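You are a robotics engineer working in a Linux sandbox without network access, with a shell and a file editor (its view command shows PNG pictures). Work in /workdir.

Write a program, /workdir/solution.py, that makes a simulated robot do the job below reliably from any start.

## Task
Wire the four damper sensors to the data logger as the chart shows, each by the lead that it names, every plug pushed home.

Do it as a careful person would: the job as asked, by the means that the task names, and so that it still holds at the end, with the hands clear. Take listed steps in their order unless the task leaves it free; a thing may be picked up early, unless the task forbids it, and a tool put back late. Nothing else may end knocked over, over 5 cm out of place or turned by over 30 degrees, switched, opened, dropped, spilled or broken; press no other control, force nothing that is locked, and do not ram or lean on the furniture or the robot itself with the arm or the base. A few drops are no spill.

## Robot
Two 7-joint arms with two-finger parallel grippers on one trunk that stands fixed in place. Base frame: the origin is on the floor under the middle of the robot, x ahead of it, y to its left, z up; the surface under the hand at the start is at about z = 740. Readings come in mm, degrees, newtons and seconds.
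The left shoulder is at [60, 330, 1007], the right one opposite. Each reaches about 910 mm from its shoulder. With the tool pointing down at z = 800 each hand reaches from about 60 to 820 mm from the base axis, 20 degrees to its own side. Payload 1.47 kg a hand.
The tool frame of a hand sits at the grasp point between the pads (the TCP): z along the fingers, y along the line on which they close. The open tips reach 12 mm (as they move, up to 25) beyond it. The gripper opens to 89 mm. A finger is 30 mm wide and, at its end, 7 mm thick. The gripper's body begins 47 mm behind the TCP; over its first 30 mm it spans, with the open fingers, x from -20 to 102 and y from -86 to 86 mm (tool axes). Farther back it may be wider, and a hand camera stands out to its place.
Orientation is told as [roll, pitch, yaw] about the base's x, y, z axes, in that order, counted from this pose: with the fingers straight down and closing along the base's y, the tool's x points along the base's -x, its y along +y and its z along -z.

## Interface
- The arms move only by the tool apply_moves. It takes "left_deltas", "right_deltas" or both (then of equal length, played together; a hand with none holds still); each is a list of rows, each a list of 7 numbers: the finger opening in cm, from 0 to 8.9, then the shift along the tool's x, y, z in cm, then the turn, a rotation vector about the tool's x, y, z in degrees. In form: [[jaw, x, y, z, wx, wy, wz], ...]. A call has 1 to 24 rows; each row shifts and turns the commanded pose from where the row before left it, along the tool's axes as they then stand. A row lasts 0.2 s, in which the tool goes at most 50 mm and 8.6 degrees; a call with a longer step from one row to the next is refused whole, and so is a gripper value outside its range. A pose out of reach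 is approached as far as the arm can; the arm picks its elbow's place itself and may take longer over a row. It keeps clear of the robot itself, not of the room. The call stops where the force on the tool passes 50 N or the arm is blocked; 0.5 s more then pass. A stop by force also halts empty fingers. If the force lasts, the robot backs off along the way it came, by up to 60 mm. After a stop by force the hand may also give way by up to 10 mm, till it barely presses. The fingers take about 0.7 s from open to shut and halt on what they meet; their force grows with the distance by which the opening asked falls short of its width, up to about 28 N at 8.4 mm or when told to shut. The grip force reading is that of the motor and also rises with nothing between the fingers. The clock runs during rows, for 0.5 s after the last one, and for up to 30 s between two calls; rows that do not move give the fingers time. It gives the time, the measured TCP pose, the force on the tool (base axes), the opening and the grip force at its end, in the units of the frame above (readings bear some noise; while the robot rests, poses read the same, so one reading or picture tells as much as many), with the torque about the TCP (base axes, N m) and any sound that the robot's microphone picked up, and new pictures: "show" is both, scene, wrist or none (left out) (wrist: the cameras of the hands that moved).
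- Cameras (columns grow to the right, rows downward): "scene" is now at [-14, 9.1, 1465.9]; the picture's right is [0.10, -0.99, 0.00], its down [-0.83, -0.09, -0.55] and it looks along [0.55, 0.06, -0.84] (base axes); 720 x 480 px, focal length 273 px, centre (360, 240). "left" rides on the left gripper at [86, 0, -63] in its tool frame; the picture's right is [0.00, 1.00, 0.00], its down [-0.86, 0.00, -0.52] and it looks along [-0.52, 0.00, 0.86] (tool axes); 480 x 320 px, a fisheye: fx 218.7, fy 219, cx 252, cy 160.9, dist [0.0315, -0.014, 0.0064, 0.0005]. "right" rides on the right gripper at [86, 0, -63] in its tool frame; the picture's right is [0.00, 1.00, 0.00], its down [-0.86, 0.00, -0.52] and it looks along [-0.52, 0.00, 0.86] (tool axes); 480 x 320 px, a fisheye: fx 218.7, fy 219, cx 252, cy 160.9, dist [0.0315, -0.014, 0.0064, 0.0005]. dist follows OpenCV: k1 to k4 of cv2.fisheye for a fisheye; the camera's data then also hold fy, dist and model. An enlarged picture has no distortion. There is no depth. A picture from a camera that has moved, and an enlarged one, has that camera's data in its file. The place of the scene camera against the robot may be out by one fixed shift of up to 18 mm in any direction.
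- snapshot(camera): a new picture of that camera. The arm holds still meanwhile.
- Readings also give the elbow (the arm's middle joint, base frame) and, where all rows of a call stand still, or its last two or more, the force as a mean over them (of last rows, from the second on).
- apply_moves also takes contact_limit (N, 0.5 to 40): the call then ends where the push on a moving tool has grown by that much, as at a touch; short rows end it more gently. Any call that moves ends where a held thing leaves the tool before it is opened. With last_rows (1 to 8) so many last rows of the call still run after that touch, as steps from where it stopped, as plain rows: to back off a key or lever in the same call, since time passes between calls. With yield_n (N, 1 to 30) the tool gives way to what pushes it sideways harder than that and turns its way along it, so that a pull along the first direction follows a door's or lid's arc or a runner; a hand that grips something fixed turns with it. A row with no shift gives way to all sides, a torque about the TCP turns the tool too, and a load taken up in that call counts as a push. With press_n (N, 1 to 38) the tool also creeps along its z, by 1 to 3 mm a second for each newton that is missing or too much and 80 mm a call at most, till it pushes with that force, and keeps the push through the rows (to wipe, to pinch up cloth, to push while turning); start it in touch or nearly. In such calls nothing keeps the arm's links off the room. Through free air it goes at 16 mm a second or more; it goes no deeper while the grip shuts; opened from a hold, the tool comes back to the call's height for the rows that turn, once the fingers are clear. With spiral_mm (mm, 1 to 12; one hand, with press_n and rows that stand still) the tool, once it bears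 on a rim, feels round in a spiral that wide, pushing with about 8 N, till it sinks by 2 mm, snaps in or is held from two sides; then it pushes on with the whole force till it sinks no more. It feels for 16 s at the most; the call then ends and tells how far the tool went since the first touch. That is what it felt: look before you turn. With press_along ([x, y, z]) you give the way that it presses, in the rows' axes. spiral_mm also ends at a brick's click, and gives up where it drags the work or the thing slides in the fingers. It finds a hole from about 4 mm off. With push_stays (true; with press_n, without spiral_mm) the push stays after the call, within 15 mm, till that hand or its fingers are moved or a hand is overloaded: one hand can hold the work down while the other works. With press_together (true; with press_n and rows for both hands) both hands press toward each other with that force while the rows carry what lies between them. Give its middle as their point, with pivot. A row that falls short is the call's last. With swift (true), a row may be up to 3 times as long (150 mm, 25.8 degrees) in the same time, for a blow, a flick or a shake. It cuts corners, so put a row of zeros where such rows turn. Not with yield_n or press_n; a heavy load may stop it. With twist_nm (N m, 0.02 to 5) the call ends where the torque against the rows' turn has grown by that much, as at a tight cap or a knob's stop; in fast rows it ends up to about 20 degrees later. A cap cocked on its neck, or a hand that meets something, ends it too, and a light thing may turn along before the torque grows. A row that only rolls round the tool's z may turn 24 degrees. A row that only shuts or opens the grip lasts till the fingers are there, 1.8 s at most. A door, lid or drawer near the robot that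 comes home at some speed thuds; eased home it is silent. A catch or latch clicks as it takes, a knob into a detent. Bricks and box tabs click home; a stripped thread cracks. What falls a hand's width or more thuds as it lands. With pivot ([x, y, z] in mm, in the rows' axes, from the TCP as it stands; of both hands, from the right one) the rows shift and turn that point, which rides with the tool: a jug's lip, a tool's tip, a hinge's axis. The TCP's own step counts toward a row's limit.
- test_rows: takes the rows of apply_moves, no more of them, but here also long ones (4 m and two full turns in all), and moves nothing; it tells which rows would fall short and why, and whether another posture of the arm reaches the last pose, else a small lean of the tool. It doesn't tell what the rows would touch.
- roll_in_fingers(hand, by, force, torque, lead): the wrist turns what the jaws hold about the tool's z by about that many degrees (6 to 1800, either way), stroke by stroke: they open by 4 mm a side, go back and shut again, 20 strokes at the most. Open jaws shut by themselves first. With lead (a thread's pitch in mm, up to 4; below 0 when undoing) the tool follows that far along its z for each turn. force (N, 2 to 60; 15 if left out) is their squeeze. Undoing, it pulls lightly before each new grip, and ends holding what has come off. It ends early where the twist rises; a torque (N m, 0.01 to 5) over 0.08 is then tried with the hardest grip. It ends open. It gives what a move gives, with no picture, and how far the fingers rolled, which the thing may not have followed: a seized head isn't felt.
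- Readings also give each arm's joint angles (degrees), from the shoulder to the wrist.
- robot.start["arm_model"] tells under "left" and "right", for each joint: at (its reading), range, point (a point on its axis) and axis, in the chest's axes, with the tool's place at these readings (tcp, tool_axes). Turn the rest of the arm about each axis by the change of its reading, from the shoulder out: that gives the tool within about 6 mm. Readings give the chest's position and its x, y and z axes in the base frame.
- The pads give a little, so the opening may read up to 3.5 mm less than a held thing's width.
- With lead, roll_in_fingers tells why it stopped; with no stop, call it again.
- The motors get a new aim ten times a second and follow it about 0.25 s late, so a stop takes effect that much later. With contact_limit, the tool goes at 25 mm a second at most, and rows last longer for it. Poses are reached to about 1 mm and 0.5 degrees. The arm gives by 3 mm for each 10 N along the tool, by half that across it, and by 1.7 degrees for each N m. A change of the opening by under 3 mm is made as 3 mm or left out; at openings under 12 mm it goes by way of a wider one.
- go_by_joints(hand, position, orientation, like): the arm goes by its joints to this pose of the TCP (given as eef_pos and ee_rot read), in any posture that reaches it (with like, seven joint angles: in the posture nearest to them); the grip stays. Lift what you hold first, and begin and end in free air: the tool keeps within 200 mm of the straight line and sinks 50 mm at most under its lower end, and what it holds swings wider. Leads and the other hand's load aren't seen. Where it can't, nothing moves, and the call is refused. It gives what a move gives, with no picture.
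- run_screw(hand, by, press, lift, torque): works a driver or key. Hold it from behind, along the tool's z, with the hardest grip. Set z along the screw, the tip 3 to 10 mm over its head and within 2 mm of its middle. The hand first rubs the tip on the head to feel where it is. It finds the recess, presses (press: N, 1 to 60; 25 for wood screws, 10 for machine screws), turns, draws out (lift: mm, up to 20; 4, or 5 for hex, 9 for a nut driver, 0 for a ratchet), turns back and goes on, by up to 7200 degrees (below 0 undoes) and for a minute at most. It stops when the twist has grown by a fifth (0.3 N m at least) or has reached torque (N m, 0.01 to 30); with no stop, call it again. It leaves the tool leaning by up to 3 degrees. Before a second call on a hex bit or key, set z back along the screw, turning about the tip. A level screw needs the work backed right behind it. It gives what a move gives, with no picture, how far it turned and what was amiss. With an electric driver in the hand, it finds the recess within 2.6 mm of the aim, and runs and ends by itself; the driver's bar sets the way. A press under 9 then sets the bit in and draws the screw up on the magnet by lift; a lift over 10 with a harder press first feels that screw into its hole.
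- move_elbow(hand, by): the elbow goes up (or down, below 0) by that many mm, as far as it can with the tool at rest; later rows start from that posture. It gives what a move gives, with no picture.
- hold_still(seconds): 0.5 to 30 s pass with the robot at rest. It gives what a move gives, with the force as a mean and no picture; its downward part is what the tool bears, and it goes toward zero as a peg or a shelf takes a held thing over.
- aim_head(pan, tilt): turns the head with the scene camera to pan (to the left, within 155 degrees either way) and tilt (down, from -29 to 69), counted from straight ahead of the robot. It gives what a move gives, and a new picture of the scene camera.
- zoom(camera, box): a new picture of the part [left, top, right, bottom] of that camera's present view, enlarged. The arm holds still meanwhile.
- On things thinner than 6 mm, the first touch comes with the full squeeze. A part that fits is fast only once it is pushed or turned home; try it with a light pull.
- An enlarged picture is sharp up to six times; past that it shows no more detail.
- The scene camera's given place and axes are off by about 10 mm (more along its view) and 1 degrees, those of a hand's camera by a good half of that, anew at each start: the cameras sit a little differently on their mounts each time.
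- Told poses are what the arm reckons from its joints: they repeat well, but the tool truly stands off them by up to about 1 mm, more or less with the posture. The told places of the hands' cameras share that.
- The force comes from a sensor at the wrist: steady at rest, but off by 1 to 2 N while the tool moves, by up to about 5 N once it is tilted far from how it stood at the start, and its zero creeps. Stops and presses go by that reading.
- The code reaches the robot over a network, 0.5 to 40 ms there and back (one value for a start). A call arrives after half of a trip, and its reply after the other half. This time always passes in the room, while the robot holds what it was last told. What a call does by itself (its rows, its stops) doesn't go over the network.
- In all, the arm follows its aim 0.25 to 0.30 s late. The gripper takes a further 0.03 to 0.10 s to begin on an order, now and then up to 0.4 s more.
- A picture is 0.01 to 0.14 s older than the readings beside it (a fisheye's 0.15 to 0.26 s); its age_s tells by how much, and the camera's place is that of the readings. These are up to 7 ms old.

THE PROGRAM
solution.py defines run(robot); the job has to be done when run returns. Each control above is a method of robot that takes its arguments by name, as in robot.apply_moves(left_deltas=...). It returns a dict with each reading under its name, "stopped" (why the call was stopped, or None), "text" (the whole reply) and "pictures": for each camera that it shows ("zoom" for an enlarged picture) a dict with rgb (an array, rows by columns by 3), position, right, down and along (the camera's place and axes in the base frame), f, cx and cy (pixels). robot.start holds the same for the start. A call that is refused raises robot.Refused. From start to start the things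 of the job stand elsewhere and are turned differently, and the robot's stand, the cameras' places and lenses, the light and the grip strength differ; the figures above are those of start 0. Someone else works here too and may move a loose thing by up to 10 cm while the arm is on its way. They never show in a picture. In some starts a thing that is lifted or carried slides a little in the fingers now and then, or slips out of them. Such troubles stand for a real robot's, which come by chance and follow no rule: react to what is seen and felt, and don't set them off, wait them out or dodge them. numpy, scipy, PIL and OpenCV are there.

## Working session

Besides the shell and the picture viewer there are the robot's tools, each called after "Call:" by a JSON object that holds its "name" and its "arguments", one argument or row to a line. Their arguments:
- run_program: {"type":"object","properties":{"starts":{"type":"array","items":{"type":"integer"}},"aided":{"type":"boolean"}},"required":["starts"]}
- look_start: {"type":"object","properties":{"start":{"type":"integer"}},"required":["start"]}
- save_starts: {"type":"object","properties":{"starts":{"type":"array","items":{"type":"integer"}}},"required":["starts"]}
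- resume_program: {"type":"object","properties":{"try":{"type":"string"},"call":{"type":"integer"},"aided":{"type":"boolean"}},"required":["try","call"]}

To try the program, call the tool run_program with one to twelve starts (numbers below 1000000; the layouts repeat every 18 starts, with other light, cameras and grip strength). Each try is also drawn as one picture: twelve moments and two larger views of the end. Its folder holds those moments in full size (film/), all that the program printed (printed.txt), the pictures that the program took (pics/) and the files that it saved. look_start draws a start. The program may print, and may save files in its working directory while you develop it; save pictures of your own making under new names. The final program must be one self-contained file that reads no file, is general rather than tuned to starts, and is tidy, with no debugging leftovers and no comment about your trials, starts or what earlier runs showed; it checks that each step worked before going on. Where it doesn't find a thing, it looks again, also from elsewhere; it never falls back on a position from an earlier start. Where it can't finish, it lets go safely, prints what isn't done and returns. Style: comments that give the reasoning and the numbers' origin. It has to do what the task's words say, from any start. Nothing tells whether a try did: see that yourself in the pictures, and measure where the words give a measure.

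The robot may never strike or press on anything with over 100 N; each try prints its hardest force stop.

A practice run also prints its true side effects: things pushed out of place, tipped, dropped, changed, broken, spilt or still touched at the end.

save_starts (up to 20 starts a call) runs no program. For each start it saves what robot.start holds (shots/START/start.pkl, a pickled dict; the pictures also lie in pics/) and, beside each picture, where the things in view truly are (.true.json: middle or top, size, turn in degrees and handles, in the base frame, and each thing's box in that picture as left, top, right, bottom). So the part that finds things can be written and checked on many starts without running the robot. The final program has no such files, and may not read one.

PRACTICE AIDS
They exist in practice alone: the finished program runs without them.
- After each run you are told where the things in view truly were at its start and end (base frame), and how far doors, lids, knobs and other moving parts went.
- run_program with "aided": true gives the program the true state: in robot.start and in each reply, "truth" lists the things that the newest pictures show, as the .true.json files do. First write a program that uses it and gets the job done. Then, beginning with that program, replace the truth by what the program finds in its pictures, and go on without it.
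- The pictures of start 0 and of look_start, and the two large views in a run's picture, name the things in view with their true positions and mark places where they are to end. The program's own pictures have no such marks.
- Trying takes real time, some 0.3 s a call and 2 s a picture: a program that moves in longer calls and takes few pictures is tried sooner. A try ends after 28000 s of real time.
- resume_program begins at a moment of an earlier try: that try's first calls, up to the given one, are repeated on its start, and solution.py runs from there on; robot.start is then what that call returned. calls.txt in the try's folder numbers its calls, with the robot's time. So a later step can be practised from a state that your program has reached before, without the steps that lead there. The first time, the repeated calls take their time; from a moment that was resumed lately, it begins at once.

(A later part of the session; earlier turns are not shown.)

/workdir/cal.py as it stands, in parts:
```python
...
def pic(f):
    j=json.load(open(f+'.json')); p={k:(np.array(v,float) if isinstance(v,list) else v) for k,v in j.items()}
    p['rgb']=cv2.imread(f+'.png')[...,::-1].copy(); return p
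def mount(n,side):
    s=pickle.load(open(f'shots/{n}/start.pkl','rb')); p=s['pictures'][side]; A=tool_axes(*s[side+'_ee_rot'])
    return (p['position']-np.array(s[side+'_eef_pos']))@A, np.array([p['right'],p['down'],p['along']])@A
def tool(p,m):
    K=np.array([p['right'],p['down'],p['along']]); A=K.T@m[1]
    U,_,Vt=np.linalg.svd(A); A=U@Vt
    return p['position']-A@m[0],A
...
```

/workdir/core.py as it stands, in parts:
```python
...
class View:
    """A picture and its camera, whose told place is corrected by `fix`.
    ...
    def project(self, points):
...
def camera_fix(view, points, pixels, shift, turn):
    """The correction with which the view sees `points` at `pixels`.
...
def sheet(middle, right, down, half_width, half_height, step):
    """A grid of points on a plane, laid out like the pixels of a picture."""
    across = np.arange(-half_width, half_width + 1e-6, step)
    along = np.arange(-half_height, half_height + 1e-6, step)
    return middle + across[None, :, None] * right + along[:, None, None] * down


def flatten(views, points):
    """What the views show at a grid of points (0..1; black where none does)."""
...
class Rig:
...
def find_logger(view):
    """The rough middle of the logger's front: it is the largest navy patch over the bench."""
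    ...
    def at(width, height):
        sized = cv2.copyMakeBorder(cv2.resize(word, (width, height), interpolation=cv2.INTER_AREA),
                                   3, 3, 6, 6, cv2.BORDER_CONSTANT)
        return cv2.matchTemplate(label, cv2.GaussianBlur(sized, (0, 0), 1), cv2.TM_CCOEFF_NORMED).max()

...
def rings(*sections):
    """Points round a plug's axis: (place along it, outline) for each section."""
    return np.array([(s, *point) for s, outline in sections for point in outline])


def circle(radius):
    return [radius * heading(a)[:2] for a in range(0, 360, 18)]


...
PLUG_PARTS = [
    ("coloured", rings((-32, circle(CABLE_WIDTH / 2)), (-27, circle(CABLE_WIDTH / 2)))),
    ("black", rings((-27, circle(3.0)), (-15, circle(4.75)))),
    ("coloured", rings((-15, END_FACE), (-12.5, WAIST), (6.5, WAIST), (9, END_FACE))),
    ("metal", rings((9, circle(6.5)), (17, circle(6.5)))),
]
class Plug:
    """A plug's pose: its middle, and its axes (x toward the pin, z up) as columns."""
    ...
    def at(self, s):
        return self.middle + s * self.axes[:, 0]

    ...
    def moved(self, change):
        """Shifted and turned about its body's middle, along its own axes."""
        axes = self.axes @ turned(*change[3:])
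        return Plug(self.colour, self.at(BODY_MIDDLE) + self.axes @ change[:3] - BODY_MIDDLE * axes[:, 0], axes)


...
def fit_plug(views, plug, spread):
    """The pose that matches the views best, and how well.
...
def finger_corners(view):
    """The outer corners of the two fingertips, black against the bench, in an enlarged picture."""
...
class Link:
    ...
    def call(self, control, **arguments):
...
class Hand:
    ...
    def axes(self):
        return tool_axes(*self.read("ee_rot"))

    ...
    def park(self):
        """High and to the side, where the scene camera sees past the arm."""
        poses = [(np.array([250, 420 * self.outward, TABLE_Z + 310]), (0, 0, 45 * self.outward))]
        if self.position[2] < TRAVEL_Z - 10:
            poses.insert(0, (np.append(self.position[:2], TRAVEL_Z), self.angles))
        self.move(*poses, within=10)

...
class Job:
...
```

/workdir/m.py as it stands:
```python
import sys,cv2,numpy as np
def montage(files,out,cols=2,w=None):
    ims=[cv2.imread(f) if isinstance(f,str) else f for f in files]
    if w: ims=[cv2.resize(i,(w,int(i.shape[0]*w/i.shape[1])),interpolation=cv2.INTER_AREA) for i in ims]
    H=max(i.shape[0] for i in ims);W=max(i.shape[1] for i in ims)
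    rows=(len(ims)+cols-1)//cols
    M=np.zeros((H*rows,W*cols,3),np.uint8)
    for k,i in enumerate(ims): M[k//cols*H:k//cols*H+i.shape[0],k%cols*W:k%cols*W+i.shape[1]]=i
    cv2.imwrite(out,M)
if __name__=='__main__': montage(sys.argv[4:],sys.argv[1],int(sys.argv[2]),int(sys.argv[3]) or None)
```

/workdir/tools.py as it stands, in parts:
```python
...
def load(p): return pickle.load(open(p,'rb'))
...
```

```bash
cd /workdir && cat > held.py <<'EOF'
from cal import *
from core import *
from m import montage
import sys
def fixes(run,n):
    fs=[f[:-5] for f in sorted(glob.glob(f'runs/{run}/pics/*_zoom.json'))]
    hs=[f for f in fs if json.load(open(f+'.json'))['position'][2]<1200][:4]
    out={}
    for side,a in (('left',hs[0]),('right',hs[2])):
        m=mount(n,side); p=pic(a); P,A=tool(p,m); v=View(p,np.zeros(6),A); px=C.finger_corners(v)
        c=np.array([15,38,20.8]); cs=P+np.array([c*[1,-1,1],c])@A.T
        out[side]=(m,C.camera_fix(v,cs,px,6,.6))
    return out
def overlay(view,plug,gain=2):
    im=np.clip(view.rgb[...,::-1].astype(float)*gain,0,255).astype(np.uint8).copy()
    for look,pts in PLUG_PARTS+[('pin',rings((17,circle(2.4)),(27,circle(1.5))))]:
        uv=view.project(plug.middle+pts@plug.axes.T)-0.5
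        cv2.polylines(im,[cv2.convexHull(np.int32(np.round(uv*16)))],True,(255,255,255),1,cv2.LINE_AA,4)
    return im
if __name__=='__main__':
    ims=[]
    for run,n,items in (('012_start7',7,[('146','left','yellow'),('207','left','green'),('307','left','red'),('413','right','blue'),('275','right','green'),('554','left','yellow'),('643','left','yellow')]),('012_start1',1,[('291','left','blue'),('320','right','blue')]),('012_start8',8,[('075','right','yellow'),('237','left','blue')])):
        F=fixes(run,n)
        for k,side,col in items:
            p=pic(f'runs/{run}/pics/{k}_zoom'); P,A=tool(p,F[side][0]); v=View(p,F[side][1],A)
            g=Plug(col,P+A@[-1,0,19],A@np.diag([-1.,1,-1]))
            a,ma=fit_plug([v],g,(5,.5,3,1,10,1)); a,ma=fit_plug([v],a,(2,.5,2,1,5,1))
            b,mb=fit_plug([v],g,(5,.5,3,.1,.1,.1)); b,mb=fit_plug([v],b,(2,.5,2,.1,.1,.1))
            print(n,k,col,'tool',Rotation.from_matrix(A@np.diag([-1.,1,-1])).as_euler('xyz',degrees=True),'free',(a.middle-P)@A,'%.1f %.1f %.3f'%(a.pitch,a.yaw,ma),'fixed',(b.middle-P)@A,'%.3f'%mb, 'tip px',v.project(a.at(27))-v.project(b.at(27)))
            ims+= [overlay(v,a)[:330,120:360],overlay(v,b)[:330,120:360]]
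    montage(ims,'v/a.png',6)
EOF
python3 held.py
```

```text
7 146 yellow tool [-0.    0.22 -0.41] free [-0.22  0.36 19.33] -3.2 1.1 0.852 fixed [ 1.17 -0.17 18.91] 0.799 tip px [ 6.62 10.53]
7 207 green tool [-0.1  -0.06 -0.42] free [ 0.14  0.62 20.01] -3.8 2.2 0.842 fixed [ 0.49 -0.07 20.88] 0.796 tip px [10.38 13.92]
7 307 red tool [-0.01  0.1  -0.43] free [ 0.06  0.25 20.28] -4.7 0.4 1.003 fixed [ 2.25 -0.04 19.37] 0.954 tip px [ 3.53 13.95]
7 413 blue tool [-0.08  0.25 -0.39] free [-1.12  0.1  19.97] -2.6 0.1 0.938 fixed [ 0.15  0.03 19.33] 0.918 tip px [1.74 7.94]
7 275 green tool [ 0.02 -0.05 -0.69] free [-1.84 -0.01 19.58] -1.7 -1.3 0.676 fixed [-0.99  0.16 19.26] 0.664 tip px [-2.62  5.21]
7 554 yellow tool [-0.1  -0.22 -0.23] free [-1.45  0.46 21.72] -12.0 1.0 1.059 fixed [ 5.05 -0.11 18.35] 0.880 tip px [ 5.58 31.02]
7 643 yellow tool [-0.13  0.1  -0.26] free [ 1.69  0.09 20.  ] -6.0 0.7 0.816 fixed [ 2.29 -0.22 21.39] 0.790 tip px [ 4.68 22.88]
1 291 blue tool [-0.09 -0.04  0.34] free [-2.26 -0.03 19.75] -1.4 0.1 0.487 fixed [-1.27  0.14 19.16] 0.471 tip px [-1.64  3.75]
1 320 blue tool [0.02 0.02 0.3 ] free [-1.71  0.11 18.86] -0.6 0.5 0.863 fixed [-1.31  0.03 18.55] 0.853 tip px [0.78 1.36]
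8 075 yellow tool [0.02 0.13 0.16] free [-0.64 -1.06 15.89] -1.8 -0.2 0.957 fixed [-0.39 -0.95 16.17] 0.951 tip px [-1.78  7.05]
8 237 blue tool [ 0.15 -0.1   0.28] free [-1.63  0.16 19.63] -1.7 0.0 0.438 fixed [-0.97  0.25 19.27] 0.423 tip px [-1.12  4.02]
```

View /workdir/v/a.png

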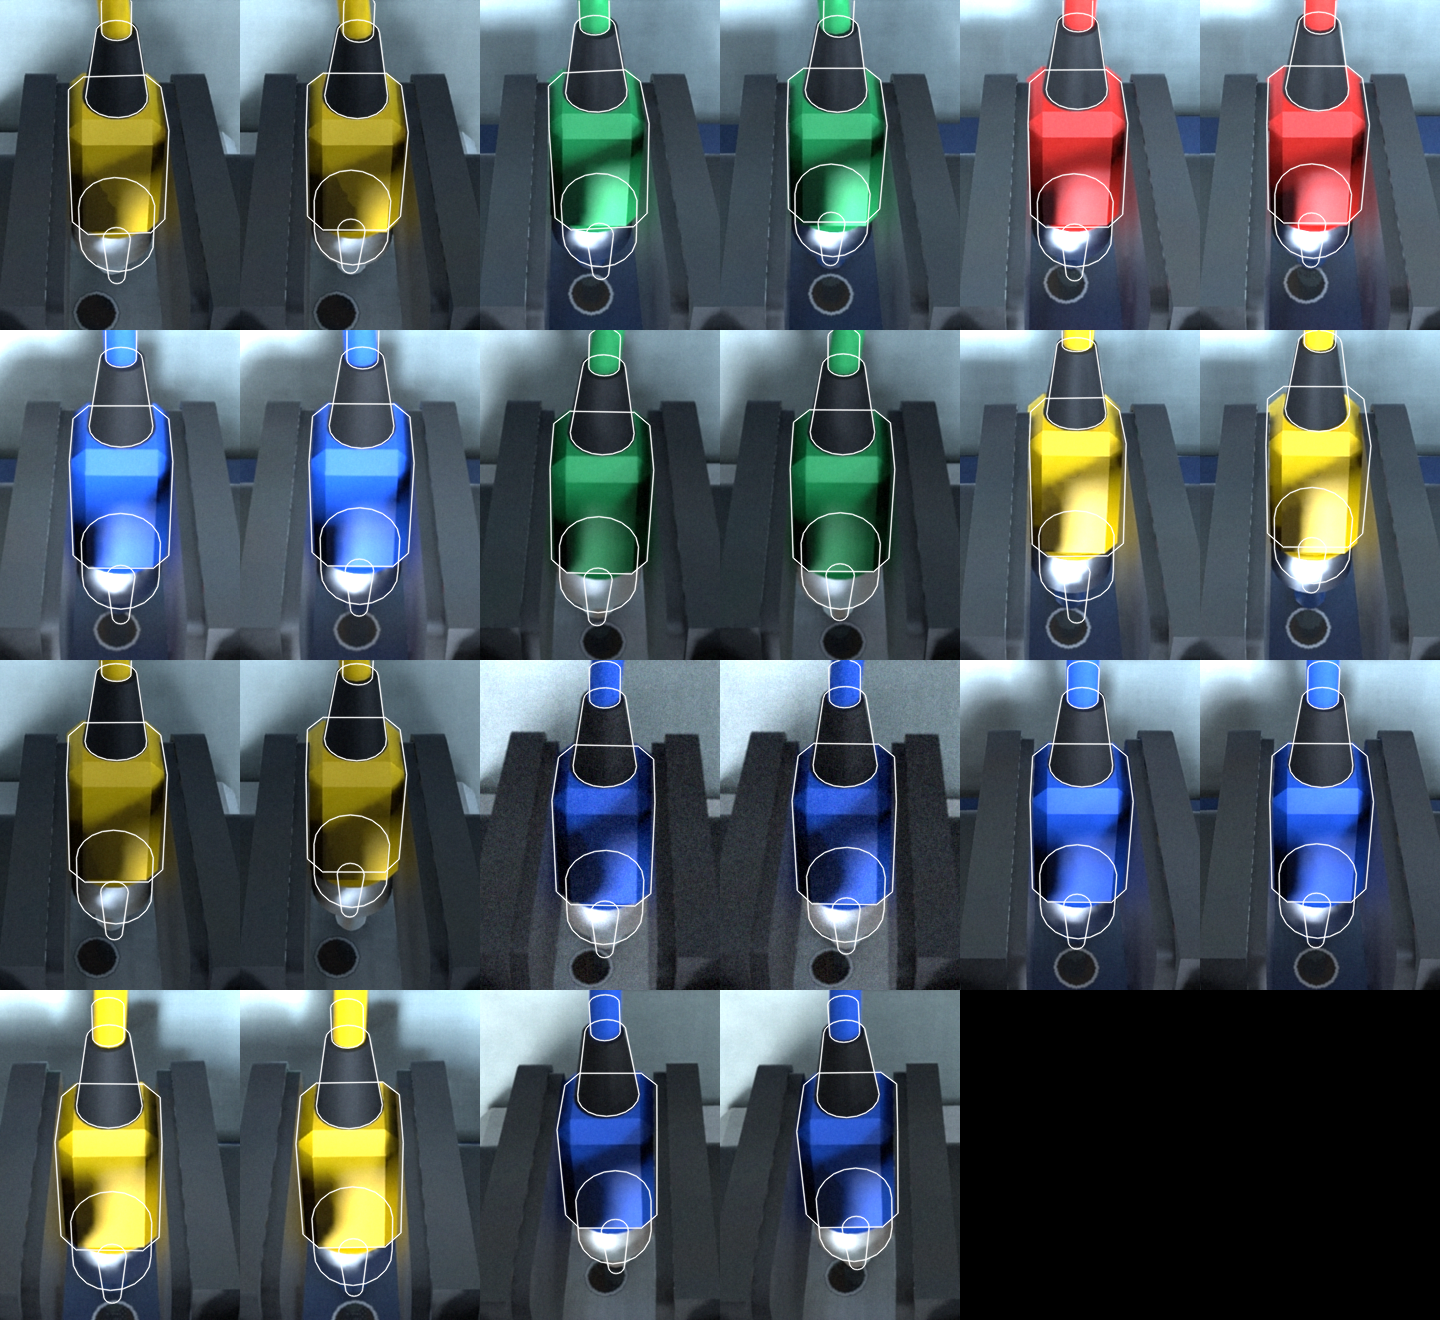

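```bash
cd /workdir && cat > held2.py <<'EOF'
from held import *
import time
def arc(s,r,a0,a1,n=9): return np.array([(s,r*np.sin(a),r*np.cos(a)) for a in np.radians(np.linspace(a0,a1,n))])
def line(p,q,n=9): return np.linspace(p,q,n)
def EDGES(b0=-27,b1=-15,f=9,v=2.5,r=4.75):
    E=[arc(b0,2.15,-70,70,5),arc(b1,r,-80,80),line((b1,-4,5),(b1,4,5),5),line((b1+v,-4.5,7.5),(b1+v,4.5,7.5)),line((f-v,-4.5,7.5),(f-v,4.5,7.5))]
    for k in (-1,1):
        E+=[line((b1+v,7.5*k,5),(f-v,7.5*k,5),7),line((b1+v,5*k,7.5),(f-v,5*k,7.5),7),line((f-v,5*k,7.5),(f-v,7.5*k,5),4),
            line((b0,3*k,0),(b1,r*k,0),7),line((b1,5*k,5),(b1+v,5*k,7.5),3),line((b1,5*k,-5),(b1+v,7.5*k,-5),3)]
    return E
def refine(view,plug,E,spread=(1,.4,1,1,3,1)):
    P=np.concatenate([(e[1:]+e[:-1])/2 for e in E]); D=np.concatenate([np.diff(e,axis=0) for e in E])
    spread=np.array(spread)
    for blur in (3,1.5):
        I=np.sqrt(cv2.GaussianBlur(view.rgb.astype(np.float32)/255,(0,0),blur))
        gx,gy=[cv2.Sobel(I,cv2.CV_32F,*d)/8*blur for d in ((1,0),(0,1))]
        uv=view.project(plug.middle+P@plug.axes.T); t=view.project(plug.middle+(P+D)@plug.axes.T)-uv
        n=t[:,::-1]*[1,-1]/np.linalg.norm(t,axis=1,keepdims=True)
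        def cost(c):
            q=plug.moved(c*spread); uv=np.float32(view.project(q.middle+P@q.axes.T)-.5)[None]
            g=sum(cv2.remap(G,uv,None,cv2.INTER_LINEAR)[0]*n[:,k:k+1] for k,G in enumerate((gx,gy)))
            return -np.mean(np.sqrt(np.linalg.norm(g,axis=1)))+0.0003*c@c
        res=min((minimize(cost,c0,method='Nelder-Mead',options=dict(initial_simplex=c0+blur/6*np.vstack([np.zeros(6),np.eye(6)]),xatol=.02,fatol=1e-4)) for c0 in np.outer([0,1,-1] if blur>2 else [0],np.eye(6)[4])),key=lambda r:r.fun)
        plug=plug.moved(res.x*spread)
    return plug,-res.fun
def show(view,plug,E,gain=2):
    im=np.clip(view.rgb[...,::-1].astype(float)*gain,0,255).astype(np.uint8); im=cv2.resize(im,None,fx=1.5,fy=1.5)
    for e in E+[arc(17,6.5,-80,80),arc(25.5,2.4,-90,90),arc(27,.3,-90,90)]:
        for uv in view.project(plug.middle+e@plug.axes.T)*1.5-.5: cv2.circle(im,tuple(np.int32(np.round(uv*16))),12,(255,255,255),-1,cv2.LINE_AA,4)
    return im[:480,180:540]
CASES=(('012_start7',7,[('146','left','yellow'),('207','left','green'),('307','left','red'),('413','right','blue'),('275','right','green'),('554','left','yellow'),('643','left','yellow')]),('012_start1',1,[('291','left','blue'),('320','right','blue'),('174','right','yellow')]),('012_start8',8,[('075','right','yellow'),('237','left','blue')]))
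if __name__=='__main__':
    ims=[];E=EDGES()
    for run,n,items in CASES:
        F=fixes(run,n)
        for k,side,col in items:
            p=pic(f'runs/{run}/pics/{k}_zoom'); P,A=tool(p,F[side][0]); v=View(p,F[side][1],A)
            g=Plug(col,P+A@[-1,0,19],A@np.diag([-1.,1,-1]))
            a,ma=fit_plug([v],g,(5,.5,3,1,10,1)); t=time.time()
            b,mb=refine(v,a,E)
            print(n,k,col,'mask',(a.middle-P)@A,'%.1f %.1f %.3f'%(a.pitch,a.yaw,ma),'edge',(b.middle-P)@A,'%.1f %.1f %.3f'%(b.pitch,b.yaw,mb), 'tip px',v.project(a.at(27))-v.project(b.at(27)),'%.2fs'%(time.time()-t))
            ims+= [show(v,b,E)]
    montage(ims,'v/a.png',4)
EOF
python3 held2.py
```

```text
7 146 yellow mask [-0.3   0.21 19.27] -3.6 0.5 0.862 edge [ 1.58 -0.13 18.32] -0.4 0.3 0.284 tip px [2.23 8.97] 0.06s
7 207 green mask [ 1.   0.2 19.4] -3.0 1.1 0.835 edge [ 0.87 -0.13 19.09] -3.7 0.0 0.249 tip px [ 4.49 -3.45] 0.05s
7 307 red mask [ 0.06  0.25 20.28] -4.7 0.4 1.001 edge [ 2.43  0.   18.12] -3.1 0.5 0.270 tip px [0.36 0.5 ] 0.06s
7 413 blue mask [-1.13  0.1  19.97] -2.6 0.1 0.928 edge [ 1.2  -0.01 18.25] 0.3 -0.4 0.267 tip px [2.08 6.5 ] 0.05s
7 275 green mask [-1.84 -0.01 19.59] -1.6 -1.3 0.671 edge [-0.65 -0.05 18.81] 0.1 -1.0 0.255 tip px [-0.59  4.45] 0.05s
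7 554 yellow mask [-1.45  0.46 21.72] -12.0 1.0 1.040 edge [ 0.94 -0.19 20.43] -7.3 -0.2 0.306 tip px [ 6.35 11.29] 0.06s
7 643 yellow mask [ 1.7   0.08 20.  ] -6.0 0.7 0.822 edge [ 2.1  -0.12 20.05] -4.2 0.2 0.272 tip px [2.61 5.64] 0.05s
1 291 blue mask [-2.23 -0.04 19.73] -1.4 0.1 0.479 edge [-1.07  0.47 18.46] -1.0 1.7 0.266 tip px [-7.05 -1.4 ] 0.06s
1 320 blue mask [-1.64  0.09 18.81] -0.5 0.5 0.865 edge [-1.22  0.14 18.59] 0.4 0.5 0.276 tip px [-0.4   2.38] 0.05s
1 174 yellow mask [-0.03  0.36 19.75] -2.7 0.8 1.020 edge [ 2.02 -0.19 17.77] -1.1 -0.3 0.305 tip px [5.74 1.12] 0.07s
8 075 yellow mask [-1.49 -0.79 16.53] -2.3 0.8 0.981 edge [-1.07 -0.56 15.99] -2.1 1.4 0.281 tip px [-3.03 -0.69] 0.04s
8 237 blue mask [-1.64  0.16 19.64] -1.7 0.0 0.432 edge [-0.87  0.34 18.53] -1.7 0.7 0.259 tip px [-2.5  -3.14] 0.05s
```

View /workdir/v/a.png

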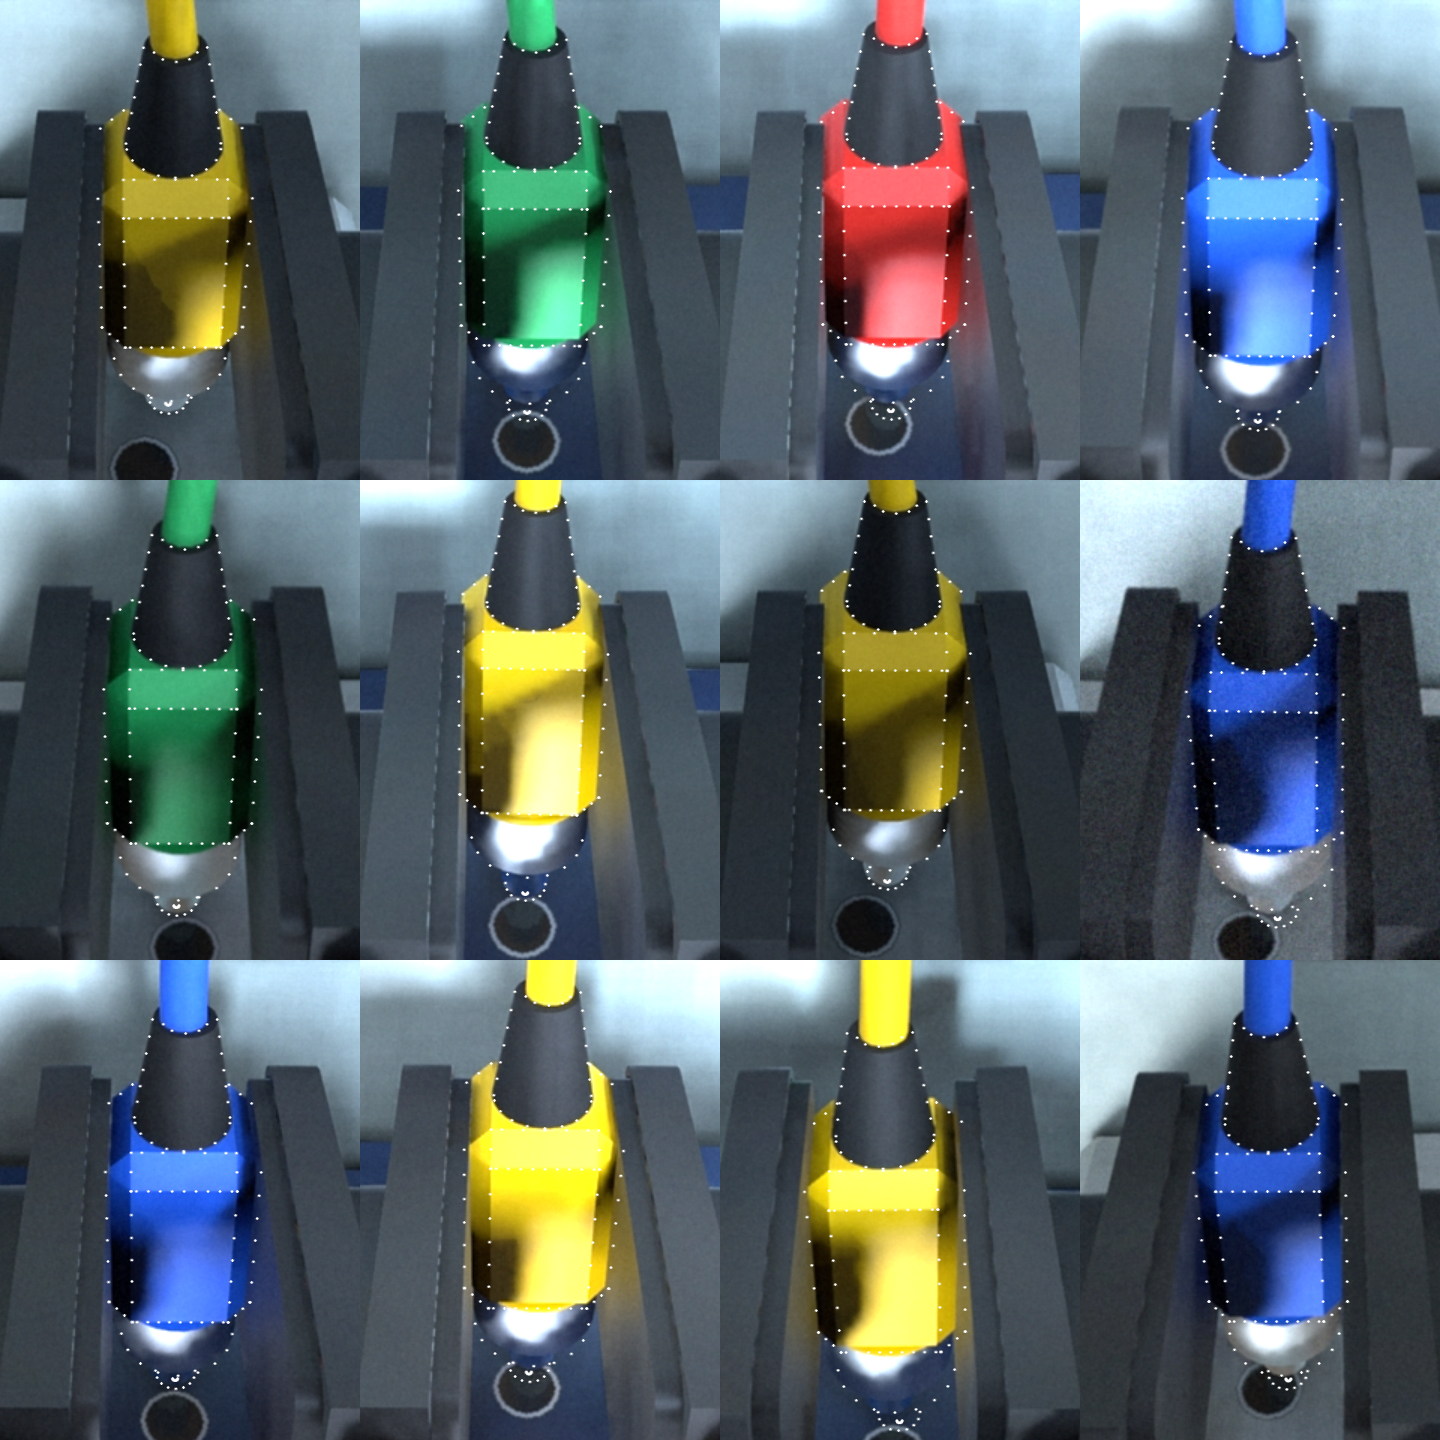

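```bash
cd /workdir && cat > held3.py <<'EOF'
from held2 import *
def EDG(b0=-27,b1=-15,f=9,v=2.5,r=4.75,c=9,r0=3,ce=17):
    E=[arc(b0,2.15,-70,70,5),arc(b1,r,-80,80),line((b1,-4,5),(b1,4,5),5),line((b1+v,-4.5,7.5),(b1+v,4.5,7.5)),line((f-v,-4.5,7.5),(f-v,4.5,7.5),7),arc(c,6.5,-28,28,7),arc(ce,6.5,-70,70,7)]
    for k in (-1,1):
        E+=[line((b1+v,7.5*k,5),(f-v,7.5*k,5),7),line((b1+v,(7.5-v)*k,7.5),(f-v,(7.5-v)*k,7.5),7),line((f-v,5*k,7.5),(f-v,7.5*k,5),4),
            line((b0,r0*k,0),(b1,r*k,0),7),line((b1,5*k,5),(b1+v,5*k,7.5),3),line((b1,5*k,-5),(b1+v,7.5*k,-5),3)]
    return E
data=[]
for run,n,items in CASES:
    F=fixes(run,n)
    for k,side,col in items:
        p=pic(f'runs/{run}/pics/{k}_zoom'); P,A=tool(p,F[side][0]); v=View(p,F[side][1],A)
        g=Plug(col,P+A@[-1,0,19],A@np.diag([-1.,1,-1]))
        a,ma=fit_plug([v],g,(5,.5,3,1,10,1)); data.append((v,a,P,A,k))
if __name__=='__main__':
  base=dict(b0=-27,b1=-15,f=9,v=2.5,r=4.75,c=9,r0=3,ce=17)
  for it in range(2):
    for key,step in (('c',.3),('ce',.4),('b0',.3),('f',.3),('r',.15),('r0',.15),('v',.15)):
        sc=[np.mean([refine(v,a,EDG(**{**base,key:base[key]+d*step}))[1] for v,a,*_ in data]) for d in (-2,-1,0,1,2)]
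        print(key,base[key],np.round(np.array(sc)*100,2)); 
        if it==0 and key in('c','ce','r','r0'): base[key]+=step*(np.argmax(sc)-2)
  E=EDG(**base); ims=[]
  for v,a,P,A,k in data:
    b,mb=refine(v,a,E); print(k,(b.middle-P)@A,'%.1f %.1f %.3f'%(b.pitch,b.yaw,mb)); ims+=[show(v,b,E)]
  montage(ims,'v/a.png',4)
EOF
python3 held3.py
```

```text
c 9 [26.61 27.16 27.64 27.88 27.77]
ce 17 [27.68 27.88 27.88 27.72 27.59]
b0 -27 [27.66 27.9  27.88 27.46 27.09]
f 9 [27.23 27.74 27.88 27.68 27.13]
r 4.75 [26.42 27.27 27.88 28.14 28.08]
r0 3 [27.92 28.13 28.14 28.06 27.8 ]
v 2.5 [27.19 28.01 28.14 27.67 26.76]
c 9.3 [27.42 27.98 28.14 28.04 27.72]
ce 17.0 [28.07 28.17 28.14 27.99 27.88]
b0 -27 [27.89 28.17 28.14 27.83 27.45]
f 9 [27.37 27.95 28.14 27.97 27.47]
r 4.9 [27.27 27.88 28.14 28.08 27.64]
r0 3.0 [27.92 28.13 28.14 28.06 27.8 ]
v 2.5 [27.19 28.01 28.14 27.67 26.76]
146 [ 1.05 -0.03 18.61] -1.2 0.4 0.285
207 [ 0.89  0.03 19.92] -1.6 0.5 0.261
307 [ 1.93  0.06 19.24] -1.5 0.6 0.286
413 [ 0.99  0.   18.46] 0.2 -0.4 0.272
275 [-1.58  0.03 19.54] -0.8 -0.8 0.259
554 [ 0.28 -0.18 20.98] -7.9 -0.4 0.309
643 [ 1.74 -0.07 20.41] -4.5 0.4 0.273
291 [-1.66  0.13 19.62] 0.2 1.0 0.276
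320 [-1.64  0.17 18.93] -0.0 0.6 0.278
174 [ 0.83  0.2  19.45] -0.3 0.5 0.312
075 [-1.08 -0.98 16.71] -0.2 0.2 0.291
237 [-1.47  0.2  19.53] -0.8 0.7 0.275
```

View /workdir/v/a.png

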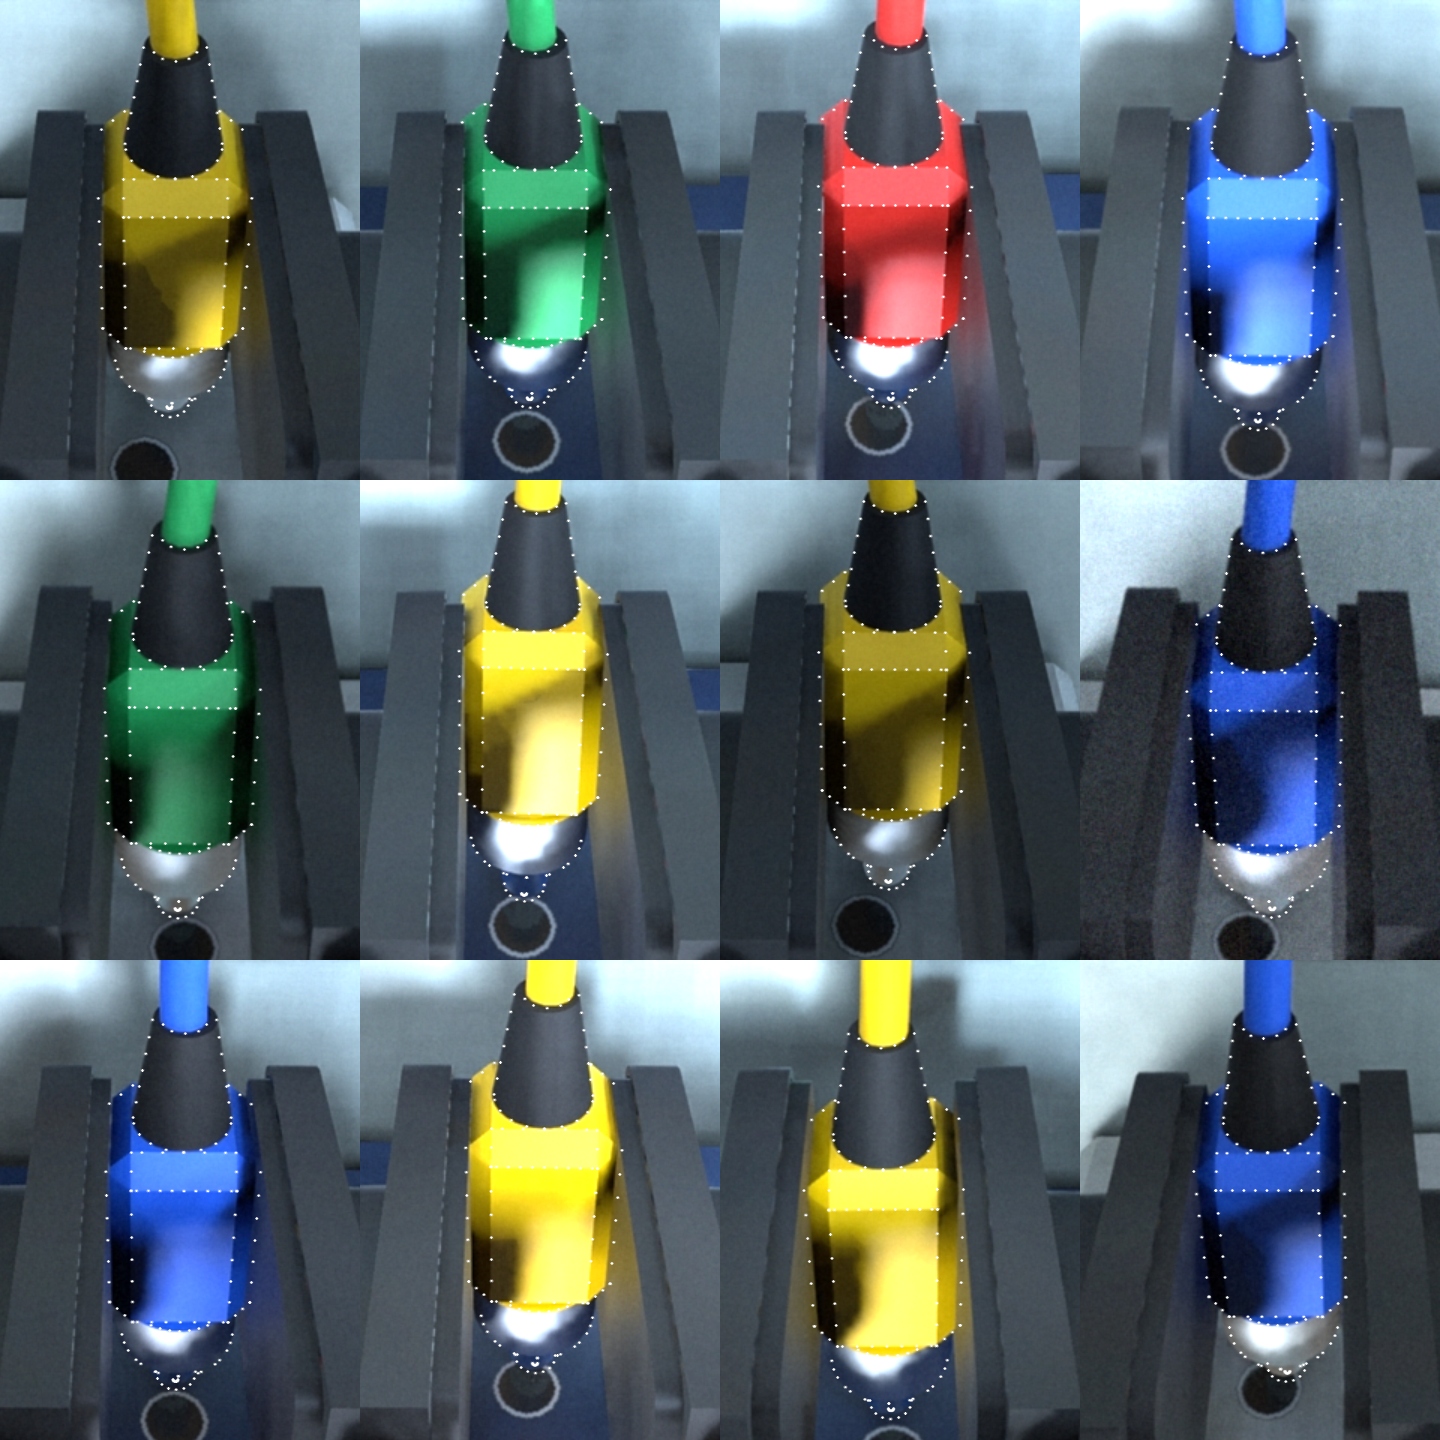

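```bash
cd /workdir && cat t6.py | head -50; ls sv/0
```

```text
from core import *
import core,pickle,time
np.set_printoptions(precision=1,suppress=True,linewidth=170)
for s in range(18):
    pic,o,T=pickle.load(open(f'sv/{s}/002_over.pkl','rb')); v=View(pic); base=View(pickle.load(open(f'sv/{s}/001_base.pkl','rb'))[0])
    tiles=[View(pickle.load(open(f'sv/{s}/00{i}_rig.pkl','rb'))[0]) for i in (3,4,5)]
    S=find_sockets(tiles,find_logger(v)); rig=Rig(S[0],S[-1]); t=time.time()
    b=Plan([v],np.array([rig.middle[0]-120,0,747.5]),600,300,1.0); P=b.plugs(rig)
    print(s,len(P),round(time.time()-t,1))
    print('    ',' '.join('%s(%.0f,%.0f,%.0f|%.0f)'%(p.colour[0],-rig.depth(p.middle),p.middle[1]-rig.middle[1],p.middle[2],p.yaw) for p in sorted(P,key=lambda p:p.colour)))
001_base.pkl
001_base.png
002_over.pkl
002_over.png
003_rig.pkl
003_rig.png
004_rig.pkl
004_rig.png
005_rig.pkl
005_rig.png
006_chart.pkl
006_chart.png
calls.txt
film
film.png
pics
printed.txt
solution.py
```

```bash
cd /workdir && cat > lay.py <<'EOF'
from core import *
import pickle
from m import montage
ims=[]
for s in range(18):
    pic,o,T=pickle.load(open(f'sv/{s}/002_over.pkl','rb')); v=View(pic)
    g=find_logger(v)
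    im=(flatten([v],sheet(np.array([g[0]-120,g[1],747.5]),-Y,-X,480,190,2))*255).astype(np.uint8)[...,::-1].copy()
    cv2.putText(im,'%d x%.0f'%(s,g[0]),(3,18),0,.6,(255,255,255),2); ims.append(im)
montage(ims,'v/a.png',3)
EOF
python3 lay.py
```

```text
(no output)
```

View /workdir/v/a.png

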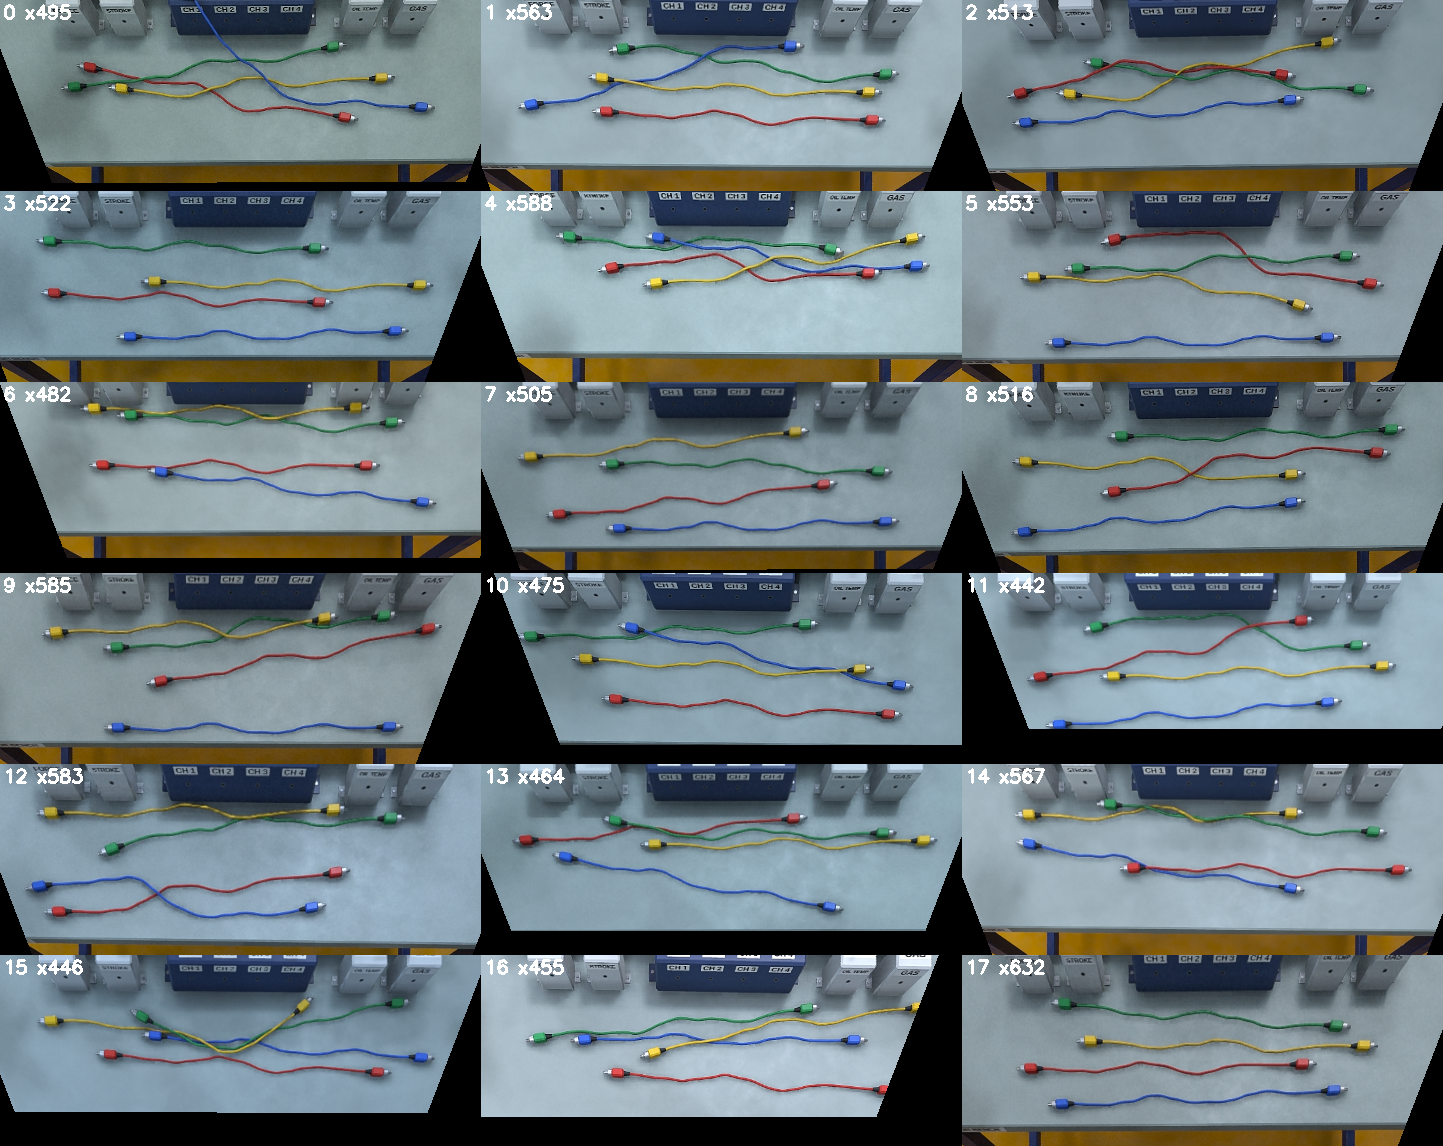

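```bash
cd /workdir && cp solution.py old_solution_012.py && cat core.py > solution.py && cat >> solution.py <<'EOF'


def run(robot):
    job = Job(robot)
    for hand in job.hands: hand.park()
    hand = job.hands[0]
    for z in (766, 830, 860):
        for y in (420, 340, 300, 240, 150):
            out = []
            for x in (170, 200, 230, 260, 290):
                rows = hand.rows([(np.array([x, y, 900.]), (0, 0, 90)), (np.array([x, y, z + 0.]), (0, 0, 90))], 300, 45)
                t = job.link.call("test_rows", left_deltas=rows)["text"]
                out.append("ok" if "every row is in reach" in t else "NO")
                if y == 340 and x in (170, 230) and out[-1] == "NO": print(t)
            print(z, y, out)
    for k in job.link.robot.start["arm_model"]["left"].items(): print(k)
EOF
```

```text
(no output)
```

Call:
{"name": "run_program", "arguments": {
  "starts": [11],
  "aided": true
}}

```text
start 11: the program ran to its end; ended at 7 s after 79 calls; force stops 0; side effects: none; picture: runs/013_start11/film.png
truly, at the start (base frame, mm): yellow lead middle [335.0, -38.0, 743.0]; yellow plug middle [326.0, 231.0, 747.0], turned -100.0 degrees; yellow plug middle [345.0, -308.0, 747.0], turned -77.0 degrees; blue lead middle [252.0, 70.0, 743.0]; blue plug middle [230.0, 339.0, 747.0], turned -82.0 degrees; blue plug middle [273.0, -199.0, 747.0], turned -92.0 degrees; green lead middle [424.0, 3.0, 743.0]; green plug middle [423.0, 266.0, 747.0], turned -89.0 degrees; green plug middle [386.0, -257.0, 747.0], turned -90.0 degrees; red lead middle [379.0, 113.0, 744.0]; red plug middle [325.0, 376.0, 747.0], turned -71.0 degrees; red plug middle [436.0, -147.0, 748.0], turned -85.0 degrees; wiring chart middle [734.0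, 1.0, 923.0], turned -82.0 degrees
truly, at the end (base frame, mm): yellow lead middle [335.0, -38.0, 743.0]; yellow plug middle [326.0, 231.0, 747.0], turned -100.0 degrees; yellow plug middle [345.0, -308.0, 747.0], turned -77.0 degrees; blue lead middle [252.0, 70.0, 743.0]; blue plug middle [230.0, 339.0, 747.0], turned -82.0 degrees; blue plug middle [273.0, -199.0, 747.0], turned -92.0 degrees; green lead middle [424.0, 3.0, 743.0]; green plug middle [423.0, 266.0, 747.0], turned -89.0 degrees; green plug middle [386.0, -257.0, 747.0], turned -90.0 degrees; red lead middle [379.0, 113.0, 744.0]; red plug middle [325.0, 376.0, 747.0], turned -71.0 degrees; red plug middle [436.0, -147.0, 748.0], turned -85.0 degrees
766 420 ['NO', 'NO', 'ok', 'ok', 'ok']
left hand would fall short: row 2, 3 (row 2: the arm would meet the robot's body; short by 67.0 mm and 16.0 degrees; no clear posture reaches the last pose from here)
left hand would fall short: row 3 (row 3: the arm would meet the robot's body; short by 29.0 mm and 0.0 degrees; another posture of the arm reaches the last pose)
766 340 ['NO', 'NO', 'NO', 'ok', 'ok']
766 300 ['NO', 'NO', 'NO', 'ok', 'ok']
766 240 ['NO', 'NO', 'ok', 'ok', 'ok']
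766 150 ['ok', 'ok', 'ok', 'ok', 'ok']
830 420 ['NO', 'ok', 'ok', 'ok', 'ok']
left hand would fall short: row 2, 3 (row 2: the arm would meet the robot's body; short by 67.0 mm and 16.0 degrees; no clear posture reaches the last pose from here)
830 340 ['NO', 'NO', 'ok', 'ok', 'ok']
830 300 ['NO', 'NO', 'ok', 'ok', 'ok']
830 240 ['NO', 'NO', 'ok', 'ok', 'ok']
830 150 ['ok', 'ok', 'ok', 'ok', 'ok']
860 420 ['ok', 'ok', 'ok', 'ok', 'ok']
left hand would fall short: row 2, 3 (row 2: the arm would meet the robot's body; short by 67.0 mm and 16.0 degrees; no clear posture reaches the last pose from here)
860 340 ['NO', 'NO', 'ok', 'ok', 'ok']
860 300 ['NO', 'NO', 'ok', 'ok', 'ok']
860 240 ['NO', 'ok', 'ok', 'ok', 'ok']
860 150 ['ok', 'ok', 'ok', 'ok', 'ok']
('at', [53.55, -28.52, -41.85, 126.67, -19.26, 76.16, -159.78])
('range', [[-175.0, 175.0], [-116.0, 118.0], [-175.0, 175.0], [-3.0, 181.0], [-175.0, 175.0], [-95.0, 178.0], [-175.0, 175.0]])
('point', [[60.0, 330.0, 0.0], [60.0, 330.0, 0.0], [-23.1, 442.5, 257.4], [25.5, 435.7, 276.1], [363.0, 339.3, 265.2], [363.0, 339.3, 265.2], [434.4, 313.3, 168.2]])
('axis', [[0.0, 0.0, -1.0], [0.8043, 0.5942, 0.0], [0.2837, -0.384, -0.8787], [0.2508, 0.9141, -0.3185], [-0.9118, 0.3336, 0.2394], [0.344, 0.939, 0.0019], [-0.0005, -0.0018, 1.0]])
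('slides', [False, False, False, False, False, False, False])
('tcp', [434.4, 313.6, 18.4])
('tool_axes', [[-1.0, -0.0017, -0.0005], [-0.0017, 1.0, 0.0018], [0.0005, 0.0018, -1.0]])
```

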